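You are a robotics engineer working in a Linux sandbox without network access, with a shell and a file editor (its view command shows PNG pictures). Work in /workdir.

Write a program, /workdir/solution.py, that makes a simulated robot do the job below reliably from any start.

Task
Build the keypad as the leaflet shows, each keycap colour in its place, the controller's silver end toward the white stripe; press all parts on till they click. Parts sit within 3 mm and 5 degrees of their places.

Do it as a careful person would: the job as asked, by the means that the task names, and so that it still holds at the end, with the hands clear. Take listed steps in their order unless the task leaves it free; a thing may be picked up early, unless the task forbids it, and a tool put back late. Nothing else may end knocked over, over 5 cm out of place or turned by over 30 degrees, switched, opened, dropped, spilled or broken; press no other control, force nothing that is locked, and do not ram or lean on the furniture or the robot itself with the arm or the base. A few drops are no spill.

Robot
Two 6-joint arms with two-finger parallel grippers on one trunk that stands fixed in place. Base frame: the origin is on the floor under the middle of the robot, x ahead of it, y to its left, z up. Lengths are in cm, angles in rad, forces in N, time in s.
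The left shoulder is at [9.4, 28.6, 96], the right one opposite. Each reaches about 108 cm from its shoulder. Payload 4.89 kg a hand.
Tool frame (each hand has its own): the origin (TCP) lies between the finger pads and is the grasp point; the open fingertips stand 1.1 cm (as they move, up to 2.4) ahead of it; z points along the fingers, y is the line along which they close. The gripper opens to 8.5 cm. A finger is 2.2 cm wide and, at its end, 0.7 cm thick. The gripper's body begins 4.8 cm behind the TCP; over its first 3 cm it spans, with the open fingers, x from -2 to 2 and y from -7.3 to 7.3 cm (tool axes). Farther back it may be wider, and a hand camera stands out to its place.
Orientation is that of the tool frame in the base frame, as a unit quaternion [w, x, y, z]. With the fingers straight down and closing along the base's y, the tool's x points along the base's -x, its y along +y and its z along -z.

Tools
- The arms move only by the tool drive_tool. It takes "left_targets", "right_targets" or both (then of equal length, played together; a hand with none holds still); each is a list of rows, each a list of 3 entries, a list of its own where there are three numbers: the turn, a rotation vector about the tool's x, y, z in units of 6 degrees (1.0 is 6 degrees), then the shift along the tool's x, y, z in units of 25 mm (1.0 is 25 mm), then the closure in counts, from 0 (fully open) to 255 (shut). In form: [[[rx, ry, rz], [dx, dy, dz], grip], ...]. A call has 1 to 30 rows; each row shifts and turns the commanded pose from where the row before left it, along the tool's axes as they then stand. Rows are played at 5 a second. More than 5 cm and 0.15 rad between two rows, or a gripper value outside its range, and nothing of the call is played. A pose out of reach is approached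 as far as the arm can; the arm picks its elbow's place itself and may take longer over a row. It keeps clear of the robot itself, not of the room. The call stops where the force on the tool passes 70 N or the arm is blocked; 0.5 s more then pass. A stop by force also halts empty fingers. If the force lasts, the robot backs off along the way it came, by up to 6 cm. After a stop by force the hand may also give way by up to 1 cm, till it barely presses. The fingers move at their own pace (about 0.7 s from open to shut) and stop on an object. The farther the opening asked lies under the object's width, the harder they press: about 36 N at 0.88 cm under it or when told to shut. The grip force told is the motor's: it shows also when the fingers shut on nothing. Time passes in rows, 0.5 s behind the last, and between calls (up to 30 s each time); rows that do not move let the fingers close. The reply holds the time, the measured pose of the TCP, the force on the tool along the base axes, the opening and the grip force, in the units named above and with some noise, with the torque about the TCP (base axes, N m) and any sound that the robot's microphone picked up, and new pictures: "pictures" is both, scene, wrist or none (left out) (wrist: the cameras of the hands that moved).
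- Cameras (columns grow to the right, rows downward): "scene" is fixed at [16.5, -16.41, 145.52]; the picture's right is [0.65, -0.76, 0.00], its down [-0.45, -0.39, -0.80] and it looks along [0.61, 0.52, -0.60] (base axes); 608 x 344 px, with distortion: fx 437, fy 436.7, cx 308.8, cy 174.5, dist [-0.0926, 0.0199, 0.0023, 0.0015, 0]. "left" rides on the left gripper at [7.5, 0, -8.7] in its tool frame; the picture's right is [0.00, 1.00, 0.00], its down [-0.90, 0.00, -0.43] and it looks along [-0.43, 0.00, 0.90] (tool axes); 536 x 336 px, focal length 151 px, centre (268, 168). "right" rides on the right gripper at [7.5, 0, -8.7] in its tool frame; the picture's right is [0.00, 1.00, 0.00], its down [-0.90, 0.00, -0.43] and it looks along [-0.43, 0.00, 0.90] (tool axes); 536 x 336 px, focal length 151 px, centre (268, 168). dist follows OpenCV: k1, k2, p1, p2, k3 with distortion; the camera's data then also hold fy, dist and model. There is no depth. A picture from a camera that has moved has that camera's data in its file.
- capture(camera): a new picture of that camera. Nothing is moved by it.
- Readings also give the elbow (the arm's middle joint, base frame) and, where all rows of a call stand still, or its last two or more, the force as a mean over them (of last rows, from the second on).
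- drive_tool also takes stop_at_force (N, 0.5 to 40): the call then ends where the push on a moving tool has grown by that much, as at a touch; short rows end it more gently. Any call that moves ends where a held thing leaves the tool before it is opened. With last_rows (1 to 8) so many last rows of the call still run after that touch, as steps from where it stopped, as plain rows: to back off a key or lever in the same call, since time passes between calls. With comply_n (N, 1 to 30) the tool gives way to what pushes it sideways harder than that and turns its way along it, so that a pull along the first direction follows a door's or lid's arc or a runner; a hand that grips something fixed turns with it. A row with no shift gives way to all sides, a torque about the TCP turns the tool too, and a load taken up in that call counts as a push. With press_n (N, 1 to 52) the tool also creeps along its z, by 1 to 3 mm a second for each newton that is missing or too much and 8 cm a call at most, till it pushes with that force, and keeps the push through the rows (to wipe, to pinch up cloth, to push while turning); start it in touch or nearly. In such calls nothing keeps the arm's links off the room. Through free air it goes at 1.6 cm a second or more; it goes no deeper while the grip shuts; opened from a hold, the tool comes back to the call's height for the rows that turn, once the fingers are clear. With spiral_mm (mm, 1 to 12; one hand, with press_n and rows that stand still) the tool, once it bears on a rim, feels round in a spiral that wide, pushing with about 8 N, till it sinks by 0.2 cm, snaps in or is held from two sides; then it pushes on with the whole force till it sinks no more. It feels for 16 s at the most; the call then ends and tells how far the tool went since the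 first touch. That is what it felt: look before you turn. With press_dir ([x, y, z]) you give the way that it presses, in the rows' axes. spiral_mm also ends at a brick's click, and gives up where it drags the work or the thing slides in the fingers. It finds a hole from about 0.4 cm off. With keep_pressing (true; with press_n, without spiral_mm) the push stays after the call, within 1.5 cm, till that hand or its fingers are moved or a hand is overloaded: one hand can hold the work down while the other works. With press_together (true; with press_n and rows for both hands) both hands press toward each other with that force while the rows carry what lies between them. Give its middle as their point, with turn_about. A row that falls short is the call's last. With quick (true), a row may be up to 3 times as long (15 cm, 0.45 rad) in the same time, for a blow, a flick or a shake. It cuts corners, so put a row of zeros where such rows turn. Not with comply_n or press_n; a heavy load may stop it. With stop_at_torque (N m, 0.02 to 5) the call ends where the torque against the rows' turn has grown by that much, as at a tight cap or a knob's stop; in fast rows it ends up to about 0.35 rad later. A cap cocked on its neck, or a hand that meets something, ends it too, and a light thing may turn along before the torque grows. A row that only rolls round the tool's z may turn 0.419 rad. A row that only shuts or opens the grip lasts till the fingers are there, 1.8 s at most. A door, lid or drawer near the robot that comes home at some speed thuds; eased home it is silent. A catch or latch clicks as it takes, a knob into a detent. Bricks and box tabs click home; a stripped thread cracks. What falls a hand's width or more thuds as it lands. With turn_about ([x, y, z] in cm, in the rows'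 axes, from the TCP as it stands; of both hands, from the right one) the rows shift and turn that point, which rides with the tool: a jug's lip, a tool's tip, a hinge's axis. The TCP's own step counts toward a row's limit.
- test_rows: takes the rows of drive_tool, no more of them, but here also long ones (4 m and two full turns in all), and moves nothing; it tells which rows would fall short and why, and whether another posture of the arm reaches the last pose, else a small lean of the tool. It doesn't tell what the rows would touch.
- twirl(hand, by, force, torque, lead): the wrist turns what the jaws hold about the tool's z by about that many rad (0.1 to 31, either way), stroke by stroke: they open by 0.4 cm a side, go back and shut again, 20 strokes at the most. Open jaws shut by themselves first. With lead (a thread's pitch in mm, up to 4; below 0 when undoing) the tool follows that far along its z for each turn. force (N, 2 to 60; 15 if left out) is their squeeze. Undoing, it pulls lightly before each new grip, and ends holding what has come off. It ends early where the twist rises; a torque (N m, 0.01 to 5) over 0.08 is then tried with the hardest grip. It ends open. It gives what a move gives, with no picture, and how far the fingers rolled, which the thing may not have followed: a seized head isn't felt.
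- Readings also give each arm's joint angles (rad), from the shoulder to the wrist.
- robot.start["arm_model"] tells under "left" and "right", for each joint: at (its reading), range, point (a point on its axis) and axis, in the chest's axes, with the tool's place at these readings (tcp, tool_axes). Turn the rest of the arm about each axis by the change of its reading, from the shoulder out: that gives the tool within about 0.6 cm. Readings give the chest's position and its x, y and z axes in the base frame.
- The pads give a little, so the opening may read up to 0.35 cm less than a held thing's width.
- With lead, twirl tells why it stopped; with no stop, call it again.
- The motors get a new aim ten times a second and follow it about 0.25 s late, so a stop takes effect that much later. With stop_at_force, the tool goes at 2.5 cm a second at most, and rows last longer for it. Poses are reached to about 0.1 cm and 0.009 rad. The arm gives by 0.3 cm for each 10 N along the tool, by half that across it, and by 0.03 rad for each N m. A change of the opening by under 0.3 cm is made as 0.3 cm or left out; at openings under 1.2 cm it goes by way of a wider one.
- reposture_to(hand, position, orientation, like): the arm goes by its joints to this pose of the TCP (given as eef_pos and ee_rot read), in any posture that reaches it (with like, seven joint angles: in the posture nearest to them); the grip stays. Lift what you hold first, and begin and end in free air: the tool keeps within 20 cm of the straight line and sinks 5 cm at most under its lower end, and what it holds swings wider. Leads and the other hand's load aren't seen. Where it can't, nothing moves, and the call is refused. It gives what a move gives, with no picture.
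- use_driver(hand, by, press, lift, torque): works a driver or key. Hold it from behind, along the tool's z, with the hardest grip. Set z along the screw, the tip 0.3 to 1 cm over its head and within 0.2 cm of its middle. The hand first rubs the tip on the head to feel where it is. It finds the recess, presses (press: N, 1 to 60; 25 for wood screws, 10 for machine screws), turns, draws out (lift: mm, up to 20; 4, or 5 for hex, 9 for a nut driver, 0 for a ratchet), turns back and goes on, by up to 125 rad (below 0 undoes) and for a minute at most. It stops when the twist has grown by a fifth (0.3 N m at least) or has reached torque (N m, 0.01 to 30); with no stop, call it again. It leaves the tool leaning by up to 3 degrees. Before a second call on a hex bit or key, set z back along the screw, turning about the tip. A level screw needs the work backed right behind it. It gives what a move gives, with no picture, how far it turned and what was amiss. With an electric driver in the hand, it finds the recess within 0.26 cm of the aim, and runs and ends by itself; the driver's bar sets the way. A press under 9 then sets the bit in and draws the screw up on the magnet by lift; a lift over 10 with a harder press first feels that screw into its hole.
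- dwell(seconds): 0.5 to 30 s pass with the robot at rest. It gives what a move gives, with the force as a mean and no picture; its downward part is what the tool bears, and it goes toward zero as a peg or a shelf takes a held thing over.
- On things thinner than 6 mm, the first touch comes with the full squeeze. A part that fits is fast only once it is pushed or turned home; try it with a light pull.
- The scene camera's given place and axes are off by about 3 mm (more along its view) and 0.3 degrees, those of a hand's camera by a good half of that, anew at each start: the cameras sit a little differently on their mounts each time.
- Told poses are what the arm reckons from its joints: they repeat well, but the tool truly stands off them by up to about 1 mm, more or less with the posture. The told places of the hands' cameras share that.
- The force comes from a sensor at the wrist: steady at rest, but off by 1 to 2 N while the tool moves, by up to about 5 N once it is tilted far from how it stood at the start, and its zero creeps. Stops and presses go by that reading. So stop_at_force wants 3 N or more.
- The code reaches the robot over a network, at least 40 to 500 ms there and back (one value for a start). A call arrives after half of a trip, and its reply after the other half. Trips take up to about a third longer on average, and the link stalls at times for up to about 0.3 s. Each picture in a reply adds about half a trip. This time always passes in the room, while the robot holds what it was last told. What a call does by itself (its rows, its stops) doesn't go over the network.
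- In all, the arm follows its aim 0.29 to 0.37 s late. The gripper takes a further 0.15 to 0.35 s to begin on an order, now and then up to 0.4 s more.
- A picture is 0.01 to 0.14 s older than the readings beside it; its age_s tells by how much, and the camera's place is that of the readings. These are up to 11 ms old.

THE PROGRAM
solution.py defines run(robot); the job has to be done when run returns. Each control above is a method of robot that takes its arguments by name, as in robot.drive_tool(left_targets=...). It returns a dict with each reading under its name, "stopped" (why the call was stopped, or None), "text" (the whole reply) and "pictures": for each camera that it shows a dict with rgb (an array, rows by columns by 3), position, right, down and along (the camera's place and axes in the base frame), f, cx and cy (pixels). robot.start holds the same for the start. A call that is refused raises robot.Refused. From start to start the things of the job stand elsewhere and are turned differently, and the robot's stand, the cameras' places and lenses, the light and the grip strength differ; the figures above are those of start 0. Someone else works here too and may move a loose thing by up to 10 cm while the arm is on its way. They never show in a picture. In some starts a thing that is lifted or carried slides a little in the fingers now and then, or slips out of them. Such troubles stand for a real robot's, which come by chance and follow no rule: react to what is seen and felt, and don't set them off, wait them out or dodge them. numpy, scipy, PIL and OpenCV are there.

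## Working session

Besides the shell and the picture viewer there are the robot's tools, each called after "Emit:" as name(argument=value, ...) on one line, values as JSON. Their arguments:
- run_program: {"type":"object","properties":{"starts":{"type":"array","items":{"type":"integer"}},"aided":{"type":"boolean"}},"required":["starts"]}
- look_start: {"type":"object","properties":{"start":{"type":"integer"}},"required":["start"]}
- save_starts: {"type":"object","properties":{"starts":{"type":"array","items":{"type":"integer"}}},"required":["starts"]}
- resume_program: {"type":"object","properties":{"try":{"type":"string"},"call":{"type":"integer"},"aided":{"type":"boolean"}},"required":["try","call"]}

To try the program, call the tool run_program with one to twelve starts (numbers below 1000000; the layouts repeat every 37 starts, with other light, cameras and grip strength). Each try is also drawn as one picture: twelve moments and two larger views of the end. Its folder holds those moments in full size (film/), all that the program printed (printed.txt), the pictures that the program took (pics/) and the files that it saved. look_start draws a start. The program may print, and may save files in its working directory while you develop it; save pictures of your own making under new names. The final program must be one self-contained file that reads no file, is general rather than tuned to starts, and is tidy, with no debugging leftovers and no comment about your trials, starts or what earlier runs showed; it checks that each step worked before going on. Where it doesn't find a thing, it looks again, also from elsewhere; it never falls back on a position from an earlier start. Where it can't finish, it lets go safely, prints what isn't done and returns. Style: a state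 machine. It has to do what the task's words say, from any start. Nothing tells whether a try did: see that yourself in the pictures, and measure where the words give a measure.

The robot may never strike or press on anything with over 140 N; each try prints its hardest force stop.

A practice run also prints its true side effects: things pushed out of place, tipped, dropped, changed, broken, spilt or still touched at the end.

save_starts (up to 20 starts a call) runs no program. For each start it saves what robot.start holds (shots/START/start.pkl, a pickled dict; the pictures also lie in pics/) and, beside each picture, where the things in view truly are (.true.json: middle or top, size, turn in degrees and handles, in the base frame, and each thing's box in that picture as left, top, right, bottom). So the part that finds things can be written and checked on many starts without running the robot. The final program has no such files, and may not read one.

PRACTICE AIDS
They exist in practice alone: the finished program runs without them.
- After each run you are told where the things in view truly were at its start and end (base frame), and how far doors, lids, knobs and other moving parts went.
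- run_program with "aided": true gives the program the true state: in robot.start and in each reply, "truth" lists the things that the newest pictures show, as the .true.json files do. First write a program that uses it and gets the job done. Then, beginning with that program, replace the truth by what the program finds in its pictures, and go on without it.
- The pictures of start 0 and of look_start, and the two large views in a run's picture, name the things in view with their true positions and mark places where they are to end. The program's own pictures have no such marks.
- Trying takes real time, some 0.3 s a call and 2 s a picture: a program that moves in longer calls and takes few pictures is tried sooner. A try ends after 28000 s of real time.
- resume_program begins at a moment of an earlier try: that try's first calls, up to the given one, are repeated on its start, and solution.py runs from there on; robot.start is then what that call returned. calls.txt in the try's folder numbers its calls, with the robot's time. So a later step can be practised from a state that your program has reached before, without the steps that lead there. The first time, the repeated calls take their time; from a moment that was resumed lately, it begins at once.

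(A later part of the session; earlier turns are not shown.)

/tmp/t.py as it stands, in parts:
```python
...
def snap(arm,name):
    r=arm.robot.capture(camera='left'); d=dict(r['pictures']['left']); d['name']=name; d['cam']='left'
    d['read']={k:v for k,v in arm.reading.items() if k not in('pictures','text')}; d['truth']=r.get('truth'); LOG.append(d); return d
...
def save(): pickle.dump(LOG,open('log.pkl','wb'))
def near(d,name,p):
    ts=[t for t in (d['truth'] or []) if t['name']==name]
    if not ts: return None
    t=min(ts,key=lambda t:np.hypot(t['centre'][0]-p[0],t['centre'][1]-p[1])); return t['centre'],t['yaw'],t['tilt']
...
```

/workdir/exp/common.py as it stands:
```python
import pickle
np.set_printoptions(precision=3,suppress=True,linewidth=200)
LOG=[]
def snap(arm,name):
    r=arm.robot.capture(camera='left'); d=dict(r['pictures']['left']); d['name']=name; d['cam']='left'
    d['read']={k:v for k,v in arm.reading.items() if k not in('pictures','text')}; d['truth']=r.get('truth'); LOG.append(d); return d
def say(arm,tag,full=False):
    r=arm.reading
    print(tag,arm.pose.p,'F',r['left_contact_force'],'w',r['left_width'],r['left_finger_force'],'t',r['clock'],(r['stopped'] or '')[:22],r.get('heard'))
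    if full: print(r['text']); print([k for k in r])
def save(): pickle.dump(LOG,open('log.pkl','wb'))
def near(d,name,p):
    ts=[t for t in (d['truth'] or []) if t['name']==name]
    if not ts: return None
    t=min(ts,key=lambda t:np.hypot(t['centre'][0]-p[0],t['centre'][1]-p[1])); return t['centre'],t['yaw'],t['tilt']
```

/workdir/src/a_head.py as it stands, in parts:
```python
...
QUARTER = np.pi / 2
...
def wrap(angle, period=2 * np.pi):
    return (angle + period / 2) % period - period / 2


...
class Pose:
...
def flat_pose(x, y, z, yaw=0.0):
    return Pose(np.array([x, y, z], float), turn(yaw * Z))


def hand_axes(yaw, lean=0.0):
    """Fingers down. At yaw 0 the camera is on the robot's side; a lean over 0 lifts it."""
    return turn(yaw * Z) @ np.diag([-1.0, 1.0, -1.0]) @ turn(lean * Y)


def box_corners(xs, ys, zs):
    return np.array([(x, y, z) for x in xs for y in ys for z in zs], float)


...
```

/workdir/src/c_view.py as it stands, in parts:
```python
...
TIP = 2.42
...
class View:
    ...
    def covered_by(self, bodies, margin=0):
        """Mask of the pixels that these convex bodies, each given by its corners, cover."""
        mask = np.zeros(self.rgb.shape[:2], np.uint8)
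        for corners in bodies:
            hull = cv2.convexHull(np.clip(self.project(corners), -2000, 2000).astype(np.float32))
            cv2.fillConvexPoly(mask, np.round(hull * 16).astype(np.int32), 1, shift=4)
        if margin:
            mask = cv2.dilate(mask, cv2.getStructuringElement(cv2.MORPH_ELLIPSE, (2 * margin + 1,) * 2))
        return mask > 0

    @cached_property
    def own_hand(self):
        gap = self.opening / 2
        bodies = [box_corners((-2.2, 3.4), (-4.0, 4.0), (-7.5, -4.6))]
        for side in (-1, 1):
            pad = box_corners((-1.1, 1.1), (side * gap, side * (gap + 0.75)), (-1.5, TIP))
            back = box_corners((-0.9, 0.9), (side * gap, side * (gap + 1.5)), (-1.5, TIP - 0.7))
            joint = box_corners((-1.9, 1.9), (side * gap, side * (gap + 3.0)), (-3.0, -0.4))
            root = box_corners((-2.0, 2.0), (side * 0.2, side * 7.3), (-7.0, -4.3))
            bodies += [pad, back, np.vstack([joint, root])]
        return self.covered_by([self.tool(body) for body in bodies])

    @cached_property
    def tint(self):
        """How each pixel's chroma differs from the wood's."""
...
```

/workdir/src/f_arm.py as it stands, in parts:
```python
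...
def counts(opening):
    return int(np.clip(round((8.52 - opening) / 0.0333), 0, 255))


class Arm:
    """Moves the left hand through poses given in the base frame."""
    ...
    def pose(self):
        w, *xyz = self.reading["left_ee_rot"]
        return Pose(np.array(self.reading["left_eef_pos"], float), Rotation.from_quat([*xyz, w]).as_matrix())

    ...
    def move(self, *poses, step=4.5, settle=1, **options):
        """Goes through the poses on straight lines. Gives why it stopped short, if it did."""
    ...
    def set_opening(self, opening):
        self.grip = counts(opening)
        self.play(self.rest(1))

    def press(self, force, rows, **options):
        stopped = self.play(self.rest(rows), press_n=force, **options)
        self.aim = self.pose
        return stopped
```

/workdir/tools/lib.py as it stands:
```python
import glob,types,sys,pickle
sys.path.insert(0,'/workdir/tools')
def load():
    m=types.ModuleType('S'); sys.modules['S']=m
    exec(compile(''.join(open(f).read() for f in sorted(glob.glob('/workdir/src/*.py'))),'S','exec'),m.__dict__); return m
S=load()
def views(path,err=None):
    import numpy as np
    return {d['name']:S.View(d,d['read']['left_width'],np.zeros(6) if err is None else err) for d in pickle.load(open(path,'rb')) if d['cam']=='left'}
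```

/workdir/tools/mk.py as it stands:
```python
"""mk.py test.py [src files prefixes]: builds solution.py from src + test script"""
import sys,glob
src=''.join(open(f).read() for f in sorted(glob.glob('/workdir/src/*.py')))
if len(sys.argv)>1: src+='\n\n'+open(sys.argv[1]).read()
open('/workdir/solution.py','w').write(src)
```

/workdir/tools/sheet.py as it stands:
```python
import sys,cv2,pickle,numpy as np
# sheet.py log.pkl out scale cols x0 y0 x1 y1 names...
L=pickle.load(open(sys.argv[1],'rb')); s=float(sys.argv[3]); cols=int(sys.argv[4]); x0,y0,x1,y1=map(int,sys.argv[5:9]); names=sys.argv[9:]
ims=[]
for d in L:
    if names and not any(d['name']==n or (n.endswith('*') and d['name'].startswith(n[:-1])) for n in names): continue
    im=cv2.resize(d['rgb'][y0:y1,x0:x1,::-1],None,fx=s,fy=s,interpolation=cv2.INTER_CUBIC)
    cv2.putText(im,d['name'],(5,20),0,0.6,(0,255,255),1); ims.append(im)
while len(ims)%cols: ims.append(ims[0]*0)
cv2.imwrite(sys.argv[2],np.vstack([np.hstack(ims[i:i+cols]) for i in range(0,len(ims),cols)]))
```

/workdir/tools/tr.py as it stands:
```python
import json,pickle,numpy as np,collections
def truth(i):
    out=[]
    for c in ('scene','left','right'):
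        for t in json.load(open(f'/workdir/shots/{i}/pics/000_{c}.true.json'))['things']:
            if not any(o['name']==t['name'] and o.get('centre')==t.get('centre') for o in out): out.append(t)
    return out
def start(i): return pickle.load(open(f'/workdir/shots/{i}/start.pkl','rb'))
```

Emit:
run_program(starts=[0], aided=true)

```text
start 0: the program ran to its end; ended at 367 s after 160 calls; force stops 0; side effects: none; picture: runs/011_start0/film.png
truly, at the start (base frame, cm): keypad case middle [79.5, 36.2, 75.7], turned -90.0 degrees; controller board middle [77.4, 20.4, 74.6], turned 158.0 degrees; keypad screen middle [89.4, 31.6, 75.0], turned 60.0 degrees; key switch middle [86.6, 64.3, 74.9], turned 115.0 degrees; red keycap middle [76.6, 15.5, 74.6], turned -104.0 degrees; key switch middle [67.9, 60.3, 74.9], turned 37.0 degrees; orange keycap middle [70.6, 41.2, 74.6], turned -26.0 degrees; key switch middle [83.0, 54.7, 74.9], turned -157.0 degrees; yellow keycap middle [69.4, 22.1, 74.6], turned 139.0 degrees; key switch middle [89.2, 41.8, 74.9], turned 96.0 degrees; green keycap middle [64.6, 47.4, 74.6], turned -3.0 degrees; key switch middle [83.6, 59.2, 74.9], turned 4.0 degrees; white keycap middle [86.6, 17.3, 74.6], turned 176.0 degrees; key switch middle [83.8, 48.0, 74.9], turned -54.0 degrees; pink keycap middle [69.2, 36.8, 74.6], turned 26.0 degrees; key switch middle [71.1, 27.7, 74.9], turned 162.0 degrees
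truly, at the end (base frame, cm): keypad case middle [79.0, 35.6, 75.7], turned -94.0 degrees; controller board middle [77.4, 20.4, 74.6], turned 159.0 degrees; keypad screen middle [79.1, 35.6, 77.1], turned 86.0 degrees; red keycap middle [83.1, 38.6, 77.3], turned 178.0 degrees; orange keycap middle [82.9, 36.4, 77.3], turned -91.0 degrees; yellow keycap middle [82.7, 34.2, 77.3], turned 87.0 degrees; green keycap middle [82.6, 32.1, 77.3], turned -92.0 degrees; white keycap middle [75.5, 39.2, 77.3], turned 89.0 degrees; pink keycap middle [75.3, 37.0, 77.3], turned -92.0 degrees; key switch middle [75.2, 34.8, 76.1], turned 87.0 degrees; purple keycap middle [68.6, 32.8, 74.6], turned 21.0 degrees; key switch middle [86.4, 23.8, 74.9], turned 92.0 degrees; blue keycap middle [64.5, 22.8, 74.6], turned 123.0 degrees; brass knob middle [98.1, 9.7, 74.8], turned -69.0 degrees; brass knob middle [78.7, 30.7, 77.2], turned 129.0 degrees; teal kit box lid flap middle [79.5, 7.8, 74.1], turned to 0.0 degrees (shut 90.0, open 0.0)
truly, parts that move: teal kit box lid flap turns from 90 (shut) to 0 (open) degrees: 0 at the start, 0 to 0 on the way, 0 at the end
```

```bash
cd /workdir && cat runs/011_start0/note.txt
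```

```text
sw0 (0.25, 0) end [-0.06  0.27  0.  ] 6.2 [-1.7, 0.0, 4.4] snap stopped in row 3 (left hand): it sank and bears again, or is held from two sides; the commanded pose is now the measured one ['the left tool went since the first touch: [-0.04, 0.25, -0.51]']
   (array([-3.4,  3.8,  2.1]), 0) [79.4 36.2 74. ] -89.99999999999999
sw1 (0, 0.25) end [-0.22 -0.06 -0.05] 6.3 [-4.0, -1.2, 4.0] snap stopped in row 3 (left hand): it sank and bears again, or is held from two sides; the commanded pose is now the measured one ['the left tool went since the first touch: [-0.22, -0.07, -0.49]']
   (array([-1.1,  3.8,  2.1]), 0) [79.4 36.2 74. ] -89.99999999999999
sw2 (-0.2, -0.2) end [ 0.09 -0.24 -0.04] 5.8 [-1.6, -1.2, 4.6] snap stopped in row 3 (left hand): it sank and bears again, or is held from two sides; the commanded pose is now the measured one ['the left tool went since the first touch: [0.12, -0.21, -0.5]']
   (array([1.1, 3.8, 2.1]), 0) [79.3 36.2 74. ] -89.99999999999999
sw3 (0.35, 0.1) end [-0.11  0.3  -0.01] 6.7 [-2.5, -2.0, 4.4] snap stopped in row 3 (left hand): it sank and bears again, or is held from two sides; the commanded pose is now the measured one ['the left tool went since the first touch: [-0.14, 0.3, -0.51]']
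   (array([3.3, 3.8, 2.1]), 0) [79.3 36.2 74. ] -89.99999999999999
sw4 (0, 0) end [ 0.   -0.07  0.05] 2.8 [-1.4, -0.9, 5.2] snap stopped in row 3 (left hand): it sank and bears again, or is held from two sides; the commanded pose is now the measured one ['the left tool went since the first touch: [0.0, 0.02, -0.07]']
   (array([-3.3, -3.8,  2.1]), 0) [79.3 36.2 74. ] -89.99999999999999
sw5 (-0.15, 0.3) end [-0.26 -0.04 -0.05] 5.8 [-3.8, -2.0, 4.4] snap stopped in row 3 (left hand): it sank and bears again, or is held from two sides; the commanded pose is now the measured one ['the left tool went since the first touch: [-0.33, -0.03, -0.52]']
   (array([-1.034, -3.819,  2.1  ]), 0) [79.3 36.3 74. ] -91.0
sw6 (0.15, -0.1) end [0.061 0.072 0.01 ] 2.8 [-1.2, 0.2, 3.0] snap stopped in row 3 (left hand): it sank and bears again, or is held from two sides; the commanded pose is now the measured one ['the left tool went since the first touch: [-0.02, 0.0, -0.07]']
   (array([ 1.166, -3.78 ,  2.1  ]), 0) [79.3 36.3 74. ] -91.0
cap0 (0.25, 0) end [-0.073 -0.003 -0.01 ] 8.2 [-1.5, -0.1, 3.2] snap stopped in row 3 (left hand): it sank and bears again, or is held from two sides; the commanded pose is now the measured one ['the left tool went since the first touch: [-0.07, -0.11, -0.14]']
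   (array([-3.334,  3.786,  3.3  ]), 0) [79.2 36.2 74. ] -92.0
cap1 (0, 0.25) end [-0.116 -0.028 -0.08 ] 3.8 [-2.1, -0.5, 3.6] snap stopped in row 3 (left hand): it sank and bears again, or is held from two sides; the commanded pose is now the measured one ['the left tool went since the first touch: [-0.14, 0.0, -0.35]']
   (array([-1.032,  3.766,  3.3  ]), 0) [79.3 36.2 74. ] -92.0
cap2 (-0.2, -0.2) end [ 0.124 -0.255 -0.05 ] 9.5 [-1.5, -0.7, 3.8] snap stopped in row 3 (left hand): it sank and bears again, or is held from two sides; the commanded pose is now the measured one ['the left tool went since the first touch: [0.01, -0.21, -0.15]']
   (array([1.17 , 3.743, 3.3  ]), 0) [79.3 36.2 74. ] -92.0
cap3 (0.35, 0.1) end [-0.15   0.334 -0.03 ] 6.7 [-1.7, -0.2, 4.7] snap stopped in row 3 (left hand): it sank and bears again, or is held from two sides; the commanded pose is now the measured one ['the left tool went since the first touch: [-0.19, 0.34, -0.37]']
   (array([3.369, 3.82 , 3.3  ]), 0) [79.2 36.2 74. ] -92.0
cap4 (0, 0) end [ 0.203 -0.121 -0.01 ] 8.8 [-1.7, -0.4, 3.5] snap stopped in row 3 (left hand): it sank and bears again, or is held from two sides; the commanded pose is now the measured one ['the left tool went since the first touch: [0.11, -0.04, -0.15]']
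   (array([-3.307, -3.778,  3.3  ]), 0) [79.3 36.2 74. ] -92.99999999999999
cap5 (-0.15, 0.3) end [-0.28  -0.111 -0.04 ] 5.4 [-1.4, -0.1, 3.9] snap stopped in row 3 (left hand): it sank and bears again, or is held from two sides; the commanded pose is now the measured one ['the left tool went since the first touch: [-0.35, -0.11, -0.37]']
   (array([-1.105, -3.763,  3.3  ]), 0) [79.3 36.2 74. ] -92.99999999999999
ctl end [-0.407  0.288 -0.62 ] 7.3 [0.0, 0.3, 1.9] None stopped in row 3 (left hand): it sank and bears again, or is held from two sides; the commanded pose is now the measured one ['the left tool went since the first touch: [-0.32, 0.23, -0.27]']
   (array([15.179, -1.107,  0.6  ]), 0) [79.3 35.5 74. ] -92.99999999999999
scr end [-0.324  0.166  0.2  ] 10.8 [-2.7, -1.2, 3.2] None stopped in row 3 (left hand): it sank and bears again, or is held from two sides; the commanded pose is now the measured one ['the left tool went since the first touch: [-0.33, 0.13, -0.48]']
   (array([0. , 0. , 3.1]), 0) [79.2 35.5 74. ] -92.99999999999999
knob end [-0.218  0.283 -0.34 ] 7.7 [-1.0, -1.4, 0.3] None stopped in row 3 (left hand): it sank and bears again, or is held from two sides; the commanded pose is now the measured one ['the left tool went since the first touch: [-0.21, 0.27, -0.09]']
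   None [79.  35.6 74. ] -94.0
```

```bash
cd /workdir && tail -22 runs/011_start0/calls.txt | tr '\n' ';'; cat > exp/e5.py <<'EOF'
def run(robot):
    arm=Arm(robot); arm.grip=255; F=open('note.txt','w')
    def P(*a): print(*a,file=F,flush=True)
    d=snap(arm,'a'); P([t for t in d['truth'] if 'knob' in t['name'] or 'case' in t['name']])
    ct=[t for t in d['truth'] if t['name']=='keypad case'][0]; case=flat_pose(*ct['centre'][:2],74,np.radians(ct['yaw']))
    k=near(d,'brass knob',arm.pose.p); off=case([5,0,0])[:2]-k[0][:2]; P(k,off,arm.pose.p)
    p=arm.pose.p+(*off,0); R=arm.aim.R
    arm.move(Pose(p,R)); arm.move(Pose(p-3*Z,R),step=0.15,stop_at_force=4); P('touch',arm.pose.p,arm.reading.get('heard'),near(snap(arm,'t'),'brass knob',p))
    for f in (8,15,22,30,38):
        arm.press(f,8); r=arm.reading; P(f,arm.pose.p,r.get('heard'),r['left_contact_force'],r['left_width'],near(snap(arm,'p'),'brass knob',p))
    arm.set_opening(2.8); arm.move(Pose(p+3*Z,R)); d=snap(arm,'after'); P(near(d,'brass knob',p))
    s=case([0,0,0]); R=hand_axes(wrap(case.yaw+QUARTER,np.pi)); arm.grip=counts(5.7)
    arm.move(Pose(s+9*Z,R)); arm.move(Pose(s+(2.2+.7+TIP)*Z,R),step=1); arm.set_opening(0)
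    for i in range(2):
        arm.press(25,3,spiral_mm=3); r=arm.reading; P('scr',arm.pose.p,r.get('heard'),r['stopped'],r['text'].split('\n')[-2:],near(snap(arm,'p'),'keypad screen',p))
        if r.get('heard'): break
    arm.set_opening(5.7); arm.move(Pose(s+9*Z,R)); snap(arm,'end')
    save()
EOF
cat exp/common.py exp/e5.py > /tmp/t.py && python tools/mk.py /tmp/t.py
```

```text
139 317.3 s drive_tool;140 317.4 s capture;141 321.5 s drive_tool;142 323.3 s drive_tool;143 325.4 s drive_tool;144 326.9 s drive_tool;145 328.9 s drive_tool;146 330.1 s drive_tool;147 340.9 s drive_tool;148 342.4 s drive_tool;149 343.8 s drive_tool;150 343.9 s capture;151 346.2 s drive_tool;152 347.9 s drive_tool;153 349.5 s drive_tool;154 351.1 s drive_tool;155 354.7 s drive_tool;156 356.0 s drive_tool;157 363.7 s drive_tool;158 365.5 s drive_tool;159 366.9 s drive_tool;160 367.1 s capture;
```

Emit:
resume_program(try="011_start0", call=156, aided=true)

```text
start 0: the program crashed; ended at 356 s after 1 calls; force stops 0; side effects: kp knob1 is still touched; picture: runs/012_start0/film.png
truly, at the start (base frame, cm): keypad case middle [79.5, 36.2, 75.7], turned -90.0 degrees; controller board middle [77.4, 20.4, 74.6], turned 158.0 degrees; keypad screen middle [89.4, 31.6, 75.0], turned 60.0 degrees; key switch middle [86.6, 64.3, 74.9], turned 115.0 degrees; red keycap middle [76.6, 15.5, 74.6], turned -104.0 degrees; key switch middle [67.9, 60.3, 74.9], turned 37.0 degrees; orange keycap middle [70.6, 41.2, 74.6], turned -26.0 degrees; key switch middle [83.0, 54.7, 74.9], turned -157.0 degrees; yellow keycap middle [69.4, 22.1, 74.6], turned 139.0 degrees; key switch middle [89.2, 41.8, 74.9], turned 96.0 degrees; green keycap middle [64.6, 47.4, 74.6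], turned -3.0 degrees; key switch middle [83.6, 59.2, 74.9], turned 4.0 degrees; white keycap middle [86.6, 17.3, 74.6], turned 176.0 degrees; key switch middle [83.8, 48.0, 74.9], turned -54.0 degrees; pink keycap middle [69.2, 36.8, 74.6], turned 26.0 degrees; key switch middle [71.1, 27.7, 74.9], turned 162.0 degrees
truly, at the end (base frame, cm): keypad case middle [79.2, 35.5, 75.7], turned -93.0 degrees; controller board middle [77.4, 20.4, 74.6], turned 159.0 degrees; keypad screen middle [79.2, 35.5, 77.1], turned 86.0 degrees; red keycap middle [83.2, 38.5, 77.3], turned 179.0 degrees; orange keycap middle [83.0, 36.3, 77.3], turned -91.0 degrees; yellow keycap middle [82.9, 34.2, 77.3], turned 88.0 degrees; green keycap middle [82.8, 32.0, 77.3], turned -91.0 degrees; white keycap middle [75.6, 39.0, 77.3], turned 89.0 degrees; pink keycap middle [75.4, 36.8, 77.3], turned -91.0 degrees; key switch middle [75.3, 34.6, 76.1], turned 88.0 degrees; purple keycap middle [68.6, 32.8, 74.6], turned 21.0 degrees; key switch middle [86.4, 23.8, 74.9], turned 92.0 degrees; blue keycap middle [64.5, 22.8, 74.6], turned 123.0 degrees; brass knob middle [98.1, 9.7, 74.8], turned -69.0 degrees; brass knob middle [79.0, 30.5, 78.9], turned 133.0 degrees; teal kit box lid flap middle [79.5, 7.8, 74.1], turned to 0.0 degrees (shut 90.0, open 0.0)
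truly, parts that move: teal kit box lid flap turns from 90 (shut) to 0 (open) degrees: 0 at the start, 0 to 0 on the way, 0 at the end
Traceback (most recent call last):
  File "solution.py", line 411, in run
    k=near(d,'brass knob',arm.pose.p); off=case([5,0,0])[:2]-k[0][:2]; P(k,off,arm.pose.p)
                                                             ~^^^
TypeError: 'NoneType' object is not subscriptable
```

```bash
cd /workdir && cat runs/012*/note.txt
```

```text
[{'name': 'keypad case', 'centre': [79.2, 35.5, 75.7], 'size': [13.6, 10.8, 3.4], 'yaw': -93.0, 'tilt': 0, 'foot_top_z': [74.0, 77.4]}]
```

```bash
cd /workdir && sed -i "s/    k=near(d,'brass knob',arm.pose.p); off=.*/    off=(0,0); P(arm.pose.p)/" exp/e5.py && cat exp/common.py exp/e5.py > /tmp/t.py && python tools/mk.py /tmp/t.py
```

```text
(no output)
```

Emit:
resume_program(try="011_start0", call=156, aided=true)

```text
start 0: the program ran to its end; ended at 396 s after 25 calls; force stops 0; side effects: none; picture: runs/013_start0/film.png
truly, at the start (base frame, cm): keypad case middle [79.5, 36.2, 75.7], turned -90.0 degrees; controller board middle [77.4, 20.4, 74.6], turned 158.0 degrees; keypad screen middle [89.4, 31.6, 75.0], turned 60.0 degrees; key switch middle [86.6, 64.3, 74.9], turned 115.0 degrees; red keycap middle [76.6, 15.5, 74.6], turned -104.0 degrees; key switch middle [67.9, 60.3, 74.9], turned 37.0 degrees; orange keycap middle [70.6, 41.2, 74.6], turned -26.0 degrees; key switch middle [83.0, 54.7, 74.9], turned -157.0 degrees; yellow keycap middle [69.4, 22.1, 74.6], turned 139.0 degrees; key switch middle [89.2, 41.8, 74.9], turned 96.0 degrees; green keycap middle [64.6, 47.4, 74.6], turned -3.0 degrees; key switch middle [83.6, 59.2, 74.9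], turned 4.0 degrees; white keycap middle [86.6, 17.3, 74.6], turned 176.0 degrees; key switch middle [83.8, 48.0, 74.9], turned -54.0 degrees; pink keycap middle [69.2, 36.8, 74.6], turned 26.0 degrees; key switch middle [71.1, 27.7, 74.9], turned 162.0 degrees
truly, at the end (base frame, cm): keypad case middle [78.9, 35.0, 75.7], turned -93.0 degrees; controller board middle [77.4, 20.4, 74.6], turned 159.0 degrees; keypad screen middle [78.9, 35.0, 77.0], turned 87.0 degrees; red keycap middle [82.9, 38.1, 77.3], turned 178.0 degrees; orange keycap middle [82.8, 35.9, 77.3], turned -91.0 degrees; key switch middle [82.6, 33.7, 76.1], turned 87.0 degrees; yellow keycap middle [82.6, 33.7, 77.3], turned 88.0 degrees; green keycap middle [82.5, 31.5, 77.3], turned -91.0 degrees; white keycap middle [75.3, 38.6, 77.3], turned 89.0 degrees; pink keycap middle [75.2, 36.4, 77.3], turned -91.0 degrees; key switch middle [75.1, 34.2, 76.1], turned 87.0 degrees; purple keycap middle [68.6, 32.8, 74.6], turned 21.0 degrees; key switch middle [86.4, 23.8, 74.9], turned 92.0 degrees; blue keycap middle [64.5, 22.8, 74.6], turned 123.0 degrees; brass knob middle [98.1, 9.7, 74.8], turned -69.0 degrees; brass knob middle [78.6, 30.2, 77.1], turned 127.0 degrees
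truly, parts that move: teal kit box lid flap turns from 90 (shut) to 0 (open) degrees: 0 at the start, 0 to 0 on the way, 0 at the end
```

```bash
cd /workdir && cat runs/013*/note.txt; python tools/sheet.py runs/013_start0/log.pkl v/a.png 3 4 198 90 338 230 a t after end
```

```text
[{'name': 'keypad case', 'centre': [79.2, 35.5, 75.7], 'size': [13.6, 10.8, 3.4], 'yaw': -93.0, 'tilt': 0, 'foot_top_z': [74.0, 77.4]}, {'name': 'brass knob', 'centre': [98.1, 9.7, 74.8], 'size': [2.0, 2.0, 1.7], 'yaw': -69.0, 'tilt': 0, 'foot_top_z': [74.0, 75.7]}, {'name': 'brass knob', 'centre': [79.0, 30.5, 78.9], 'size': [2.0, 2.0, 1.7], 'yaw': 133.0, 'tilt': 0, 'foot_top_z': [78.1, 79.8]}]
[78.97 30.51 80.93]
touch [78.96 30.53 80.05] None ([78.9, 30.5, 78.0], 133.0, 0)
8 [78.94 30.55 79.17] None [-2.7, 0.0, 6.5] 2.04 ([78.9, 30.5, 77.2], 133.0, 0)
15 [78.95 30.56 79.15] None [-5.2, 0.0, 14.5] 2.04 ([78.9, 30.6, 77.2], 133.0, 0)
22 [78.92 30.54 78.42] snap [-6.4, 0.3, 17.3] 2.01 ([98.1, 9.7, 74.8], -69.0, 0)
30 [78.92 30.54 78.41] None [-9.9, 0.3, 30.5] 2.01 ([98.1, 9.7, 74.8], -69.0, 0)
38 [78.92 30.54 78.41] None [-11.9, 0.6, 38.4] 2.01 ([98.1, 9.7, 74.8], -69.0, 0)
([78.9, 30.6, 77.1], 127.0, 0)
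scr [78.89 35.1  79.17] snap stopped in row 3 (left hand): it sank and bears again, or is held from two sides; the commanded pose is now the measured one ['heard: snap', 'stopped in row 3 (left hand): it sank and bears again, or is held from two sides; the commanded pose is now the measured one'] ([78.9, 35.1, 77.0], 87.0, 0)
```

View /workdir/v/a.png

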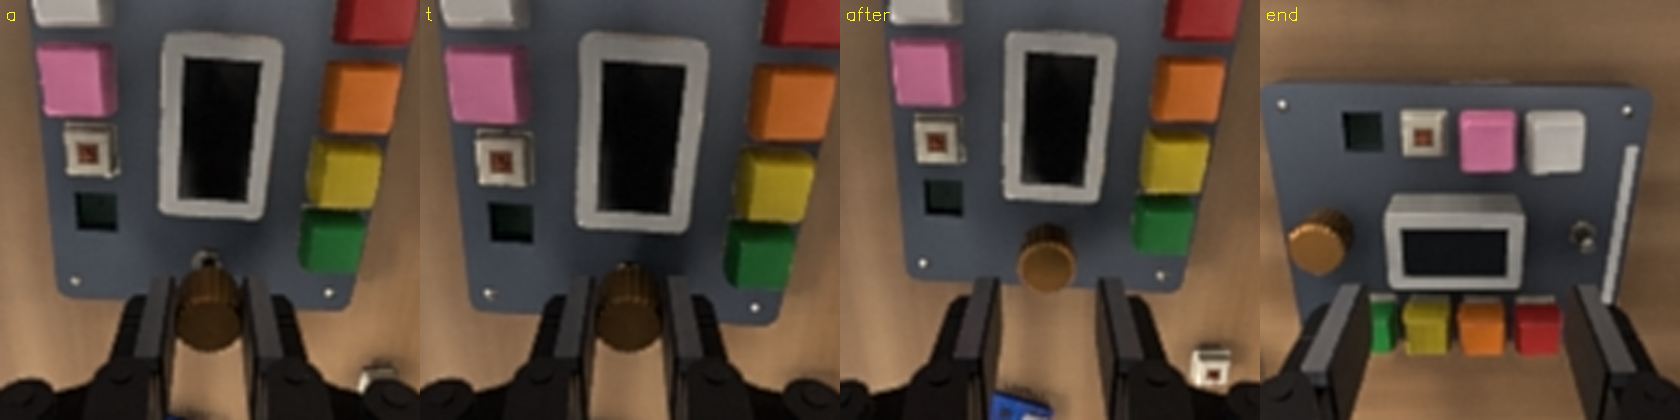

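```bash
cd /workdir
python - <<'EOF'
import sys; sys.path.insert(0,'tools')
from tr import *; import cv2
tiles=[]
for i in range(37):
    im=start(i)['pictures']['scene']['rgb']
    f=im.astype(int); g=cv2.GaussianBlur(im,(0,0),1).astype(int)
    m=((g.min(2)>120)&(np.ptp(g,axis=2)<35)).astype(np.uint8); m[200:]=0; m[:,470:]=0
    m=cv2.morphologyEx(m,cv2.MORPH_CLOSE,np.ones((7,7)))
    n,l,s,c=cv2.connectedComponentsWithStats(m); k=1+np.argmax(s[1:,4])
    cx,cy=c[k].astype(int); pad=cv2.copyMakeBorder(im,100,100,100,100,0)
    t=cv2.resize(pad[cy+45:cy+155,cx+20:cx+180],None,fx=1.6,fy=1.6,interpolation=cv2.INTER_CUBIC).copy(); cv2.putText(t,str(i),(3,15),0,.55,(255,255,0),2); tiles.append(t)
while len(tiles)%7: tiles.append(tiles[0]*0)
cv2.imwrite('v/a.png',np.vstack([np.hstack(tiles[i:i+7]) for i in range(0,len(tiles),7)])[...,::-1])
EOF
```

```text
(no output)
```

View /workdir/v/a.png

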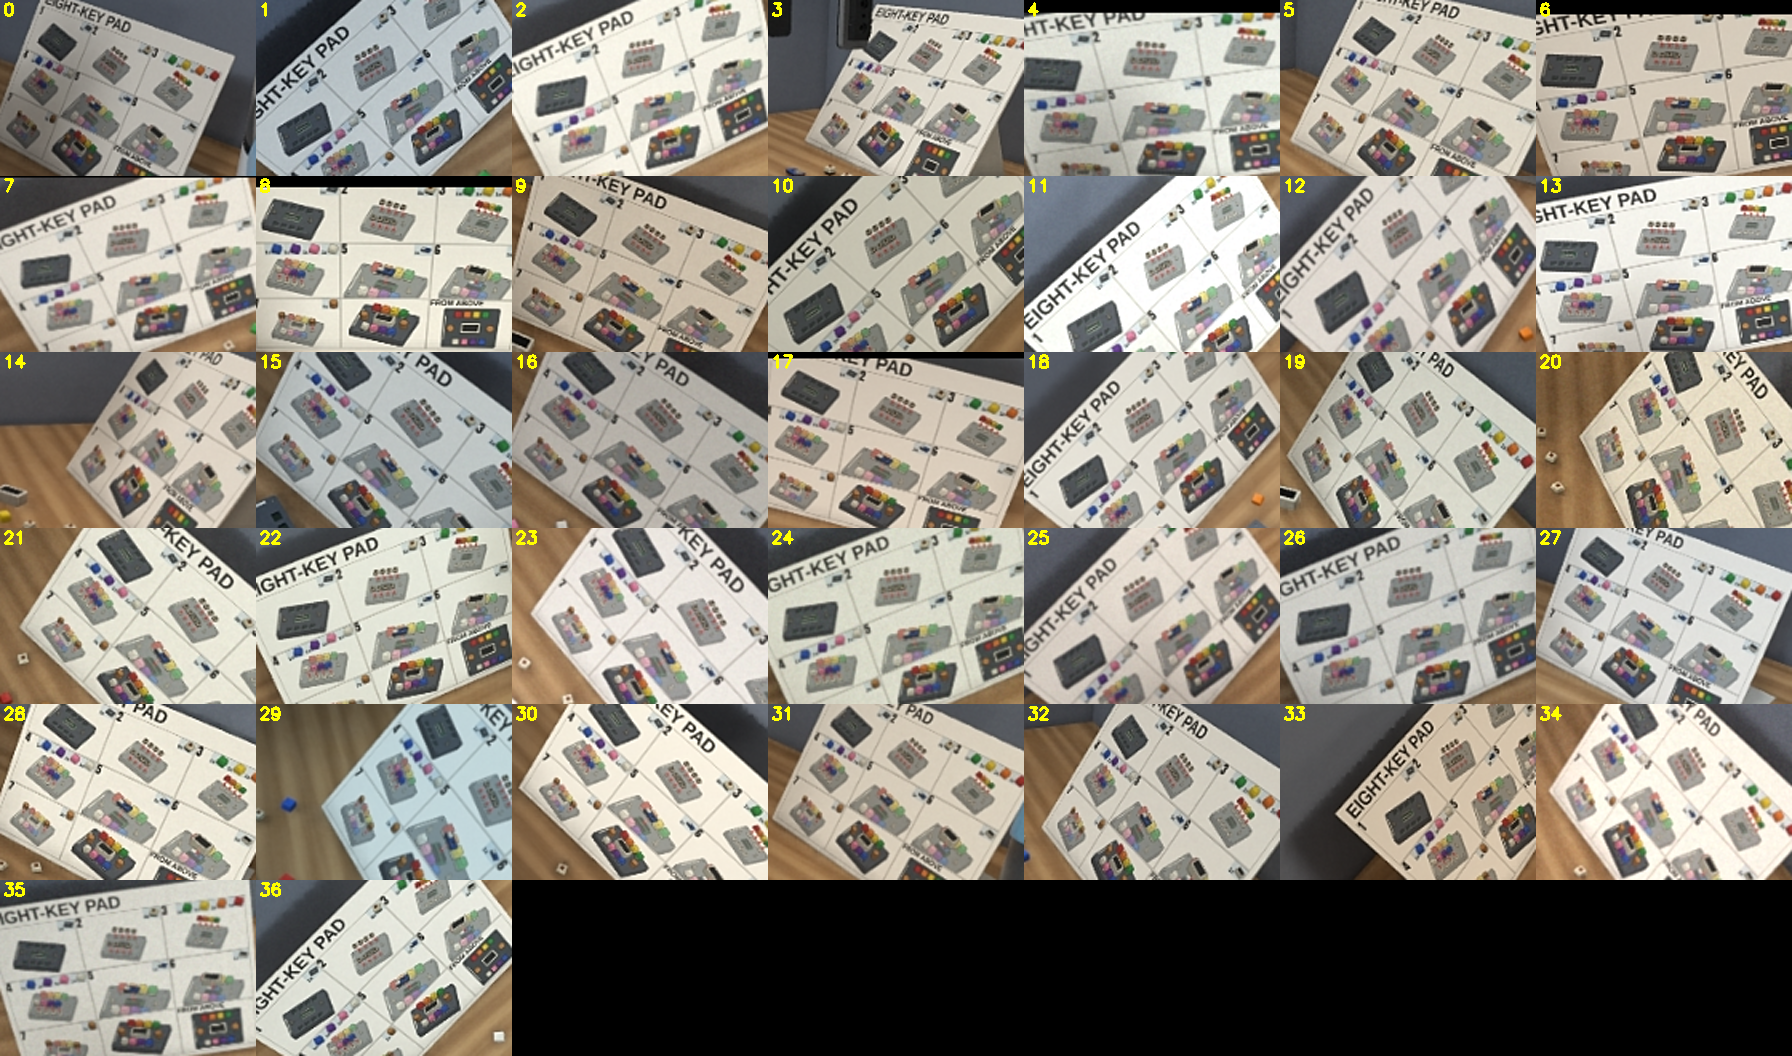

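```bash
cd /workdir && python - <<'EOF'
import re
s=open('src/c_view.py').read()
a=s.index("        gap = self.opening / 2"); b=s.index("    @cached_property\n    def tint")
s=s[:a]+'''        gap = self.opening / 2
        bodies = [box_corners((-2.2, 2.6), (-4.0, 4.0), (-7.5, -4.7))]
        for side in (-1, 1):
            pad = box_corners((-1.12, 1.12), (side * (gap - 0.03), side * (gap + 0.75)), (-1.5, TIP))
            back = box_corners((-0.8, 0.8), (side * gap, side * (gap + 1.5)), (-1.5, 0.6))
            link = box_corners((-1.4, 1.4), (side * (gap + 0.5), side * (gap + 2.9)), (-2.4, -1.2))
            root = box_corners((-1.6, 1.6), (side * 1.2, side * (5.6 + 0.3 * gap)), (-7.0, -5.4))
            inner = box_corners((-1.9, 1.9), (side * (gap - 0.05), side * (gap + 1.2)), (-2.8, -1.4))
            bodies += [pad, back, np.vstack([link, root]), np.vstack([inner, root])]
        return self.covered_by([self.tool(body) for body in bodies], margin=1)

'''+s[b:]
open('src/c_view.py','w').write(s)
EOF
cat > tools/t3.py <<'EOF'
from lib import *; import numpy as np,cv2
V=views('runs/010_start11/log.pkl'); ims=[]
for n in ['sv1','hoversw1','nearcap1','nearctl','hoverscr','nearscr']:
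    v=V[n]; im=np.clip(255*(v.rgb/255)**.6,0,255).astype(np.uint8); im=cv2.resize(im,None,fx=2,fy=2)
    m=cv2.resize(v.own_hand.astype(np.uint8),None,fx=2,fy=2,interpolation=0); c,_=cv2.findContours(m,cv2.RETR_LIST,cv2.CHAIN_APPROX_NONE); cv2.drawContours(im,c,-1,(0,255,0),1)
    ims.append(im[330:,500:])
cv2.imwrite('v/a.png',np.vstack([np.hstack(ims[:3]),np.hstack(ims[3:])])[...,::-1])
EOF
python tools/t3.py
```

```text
(no output)
```

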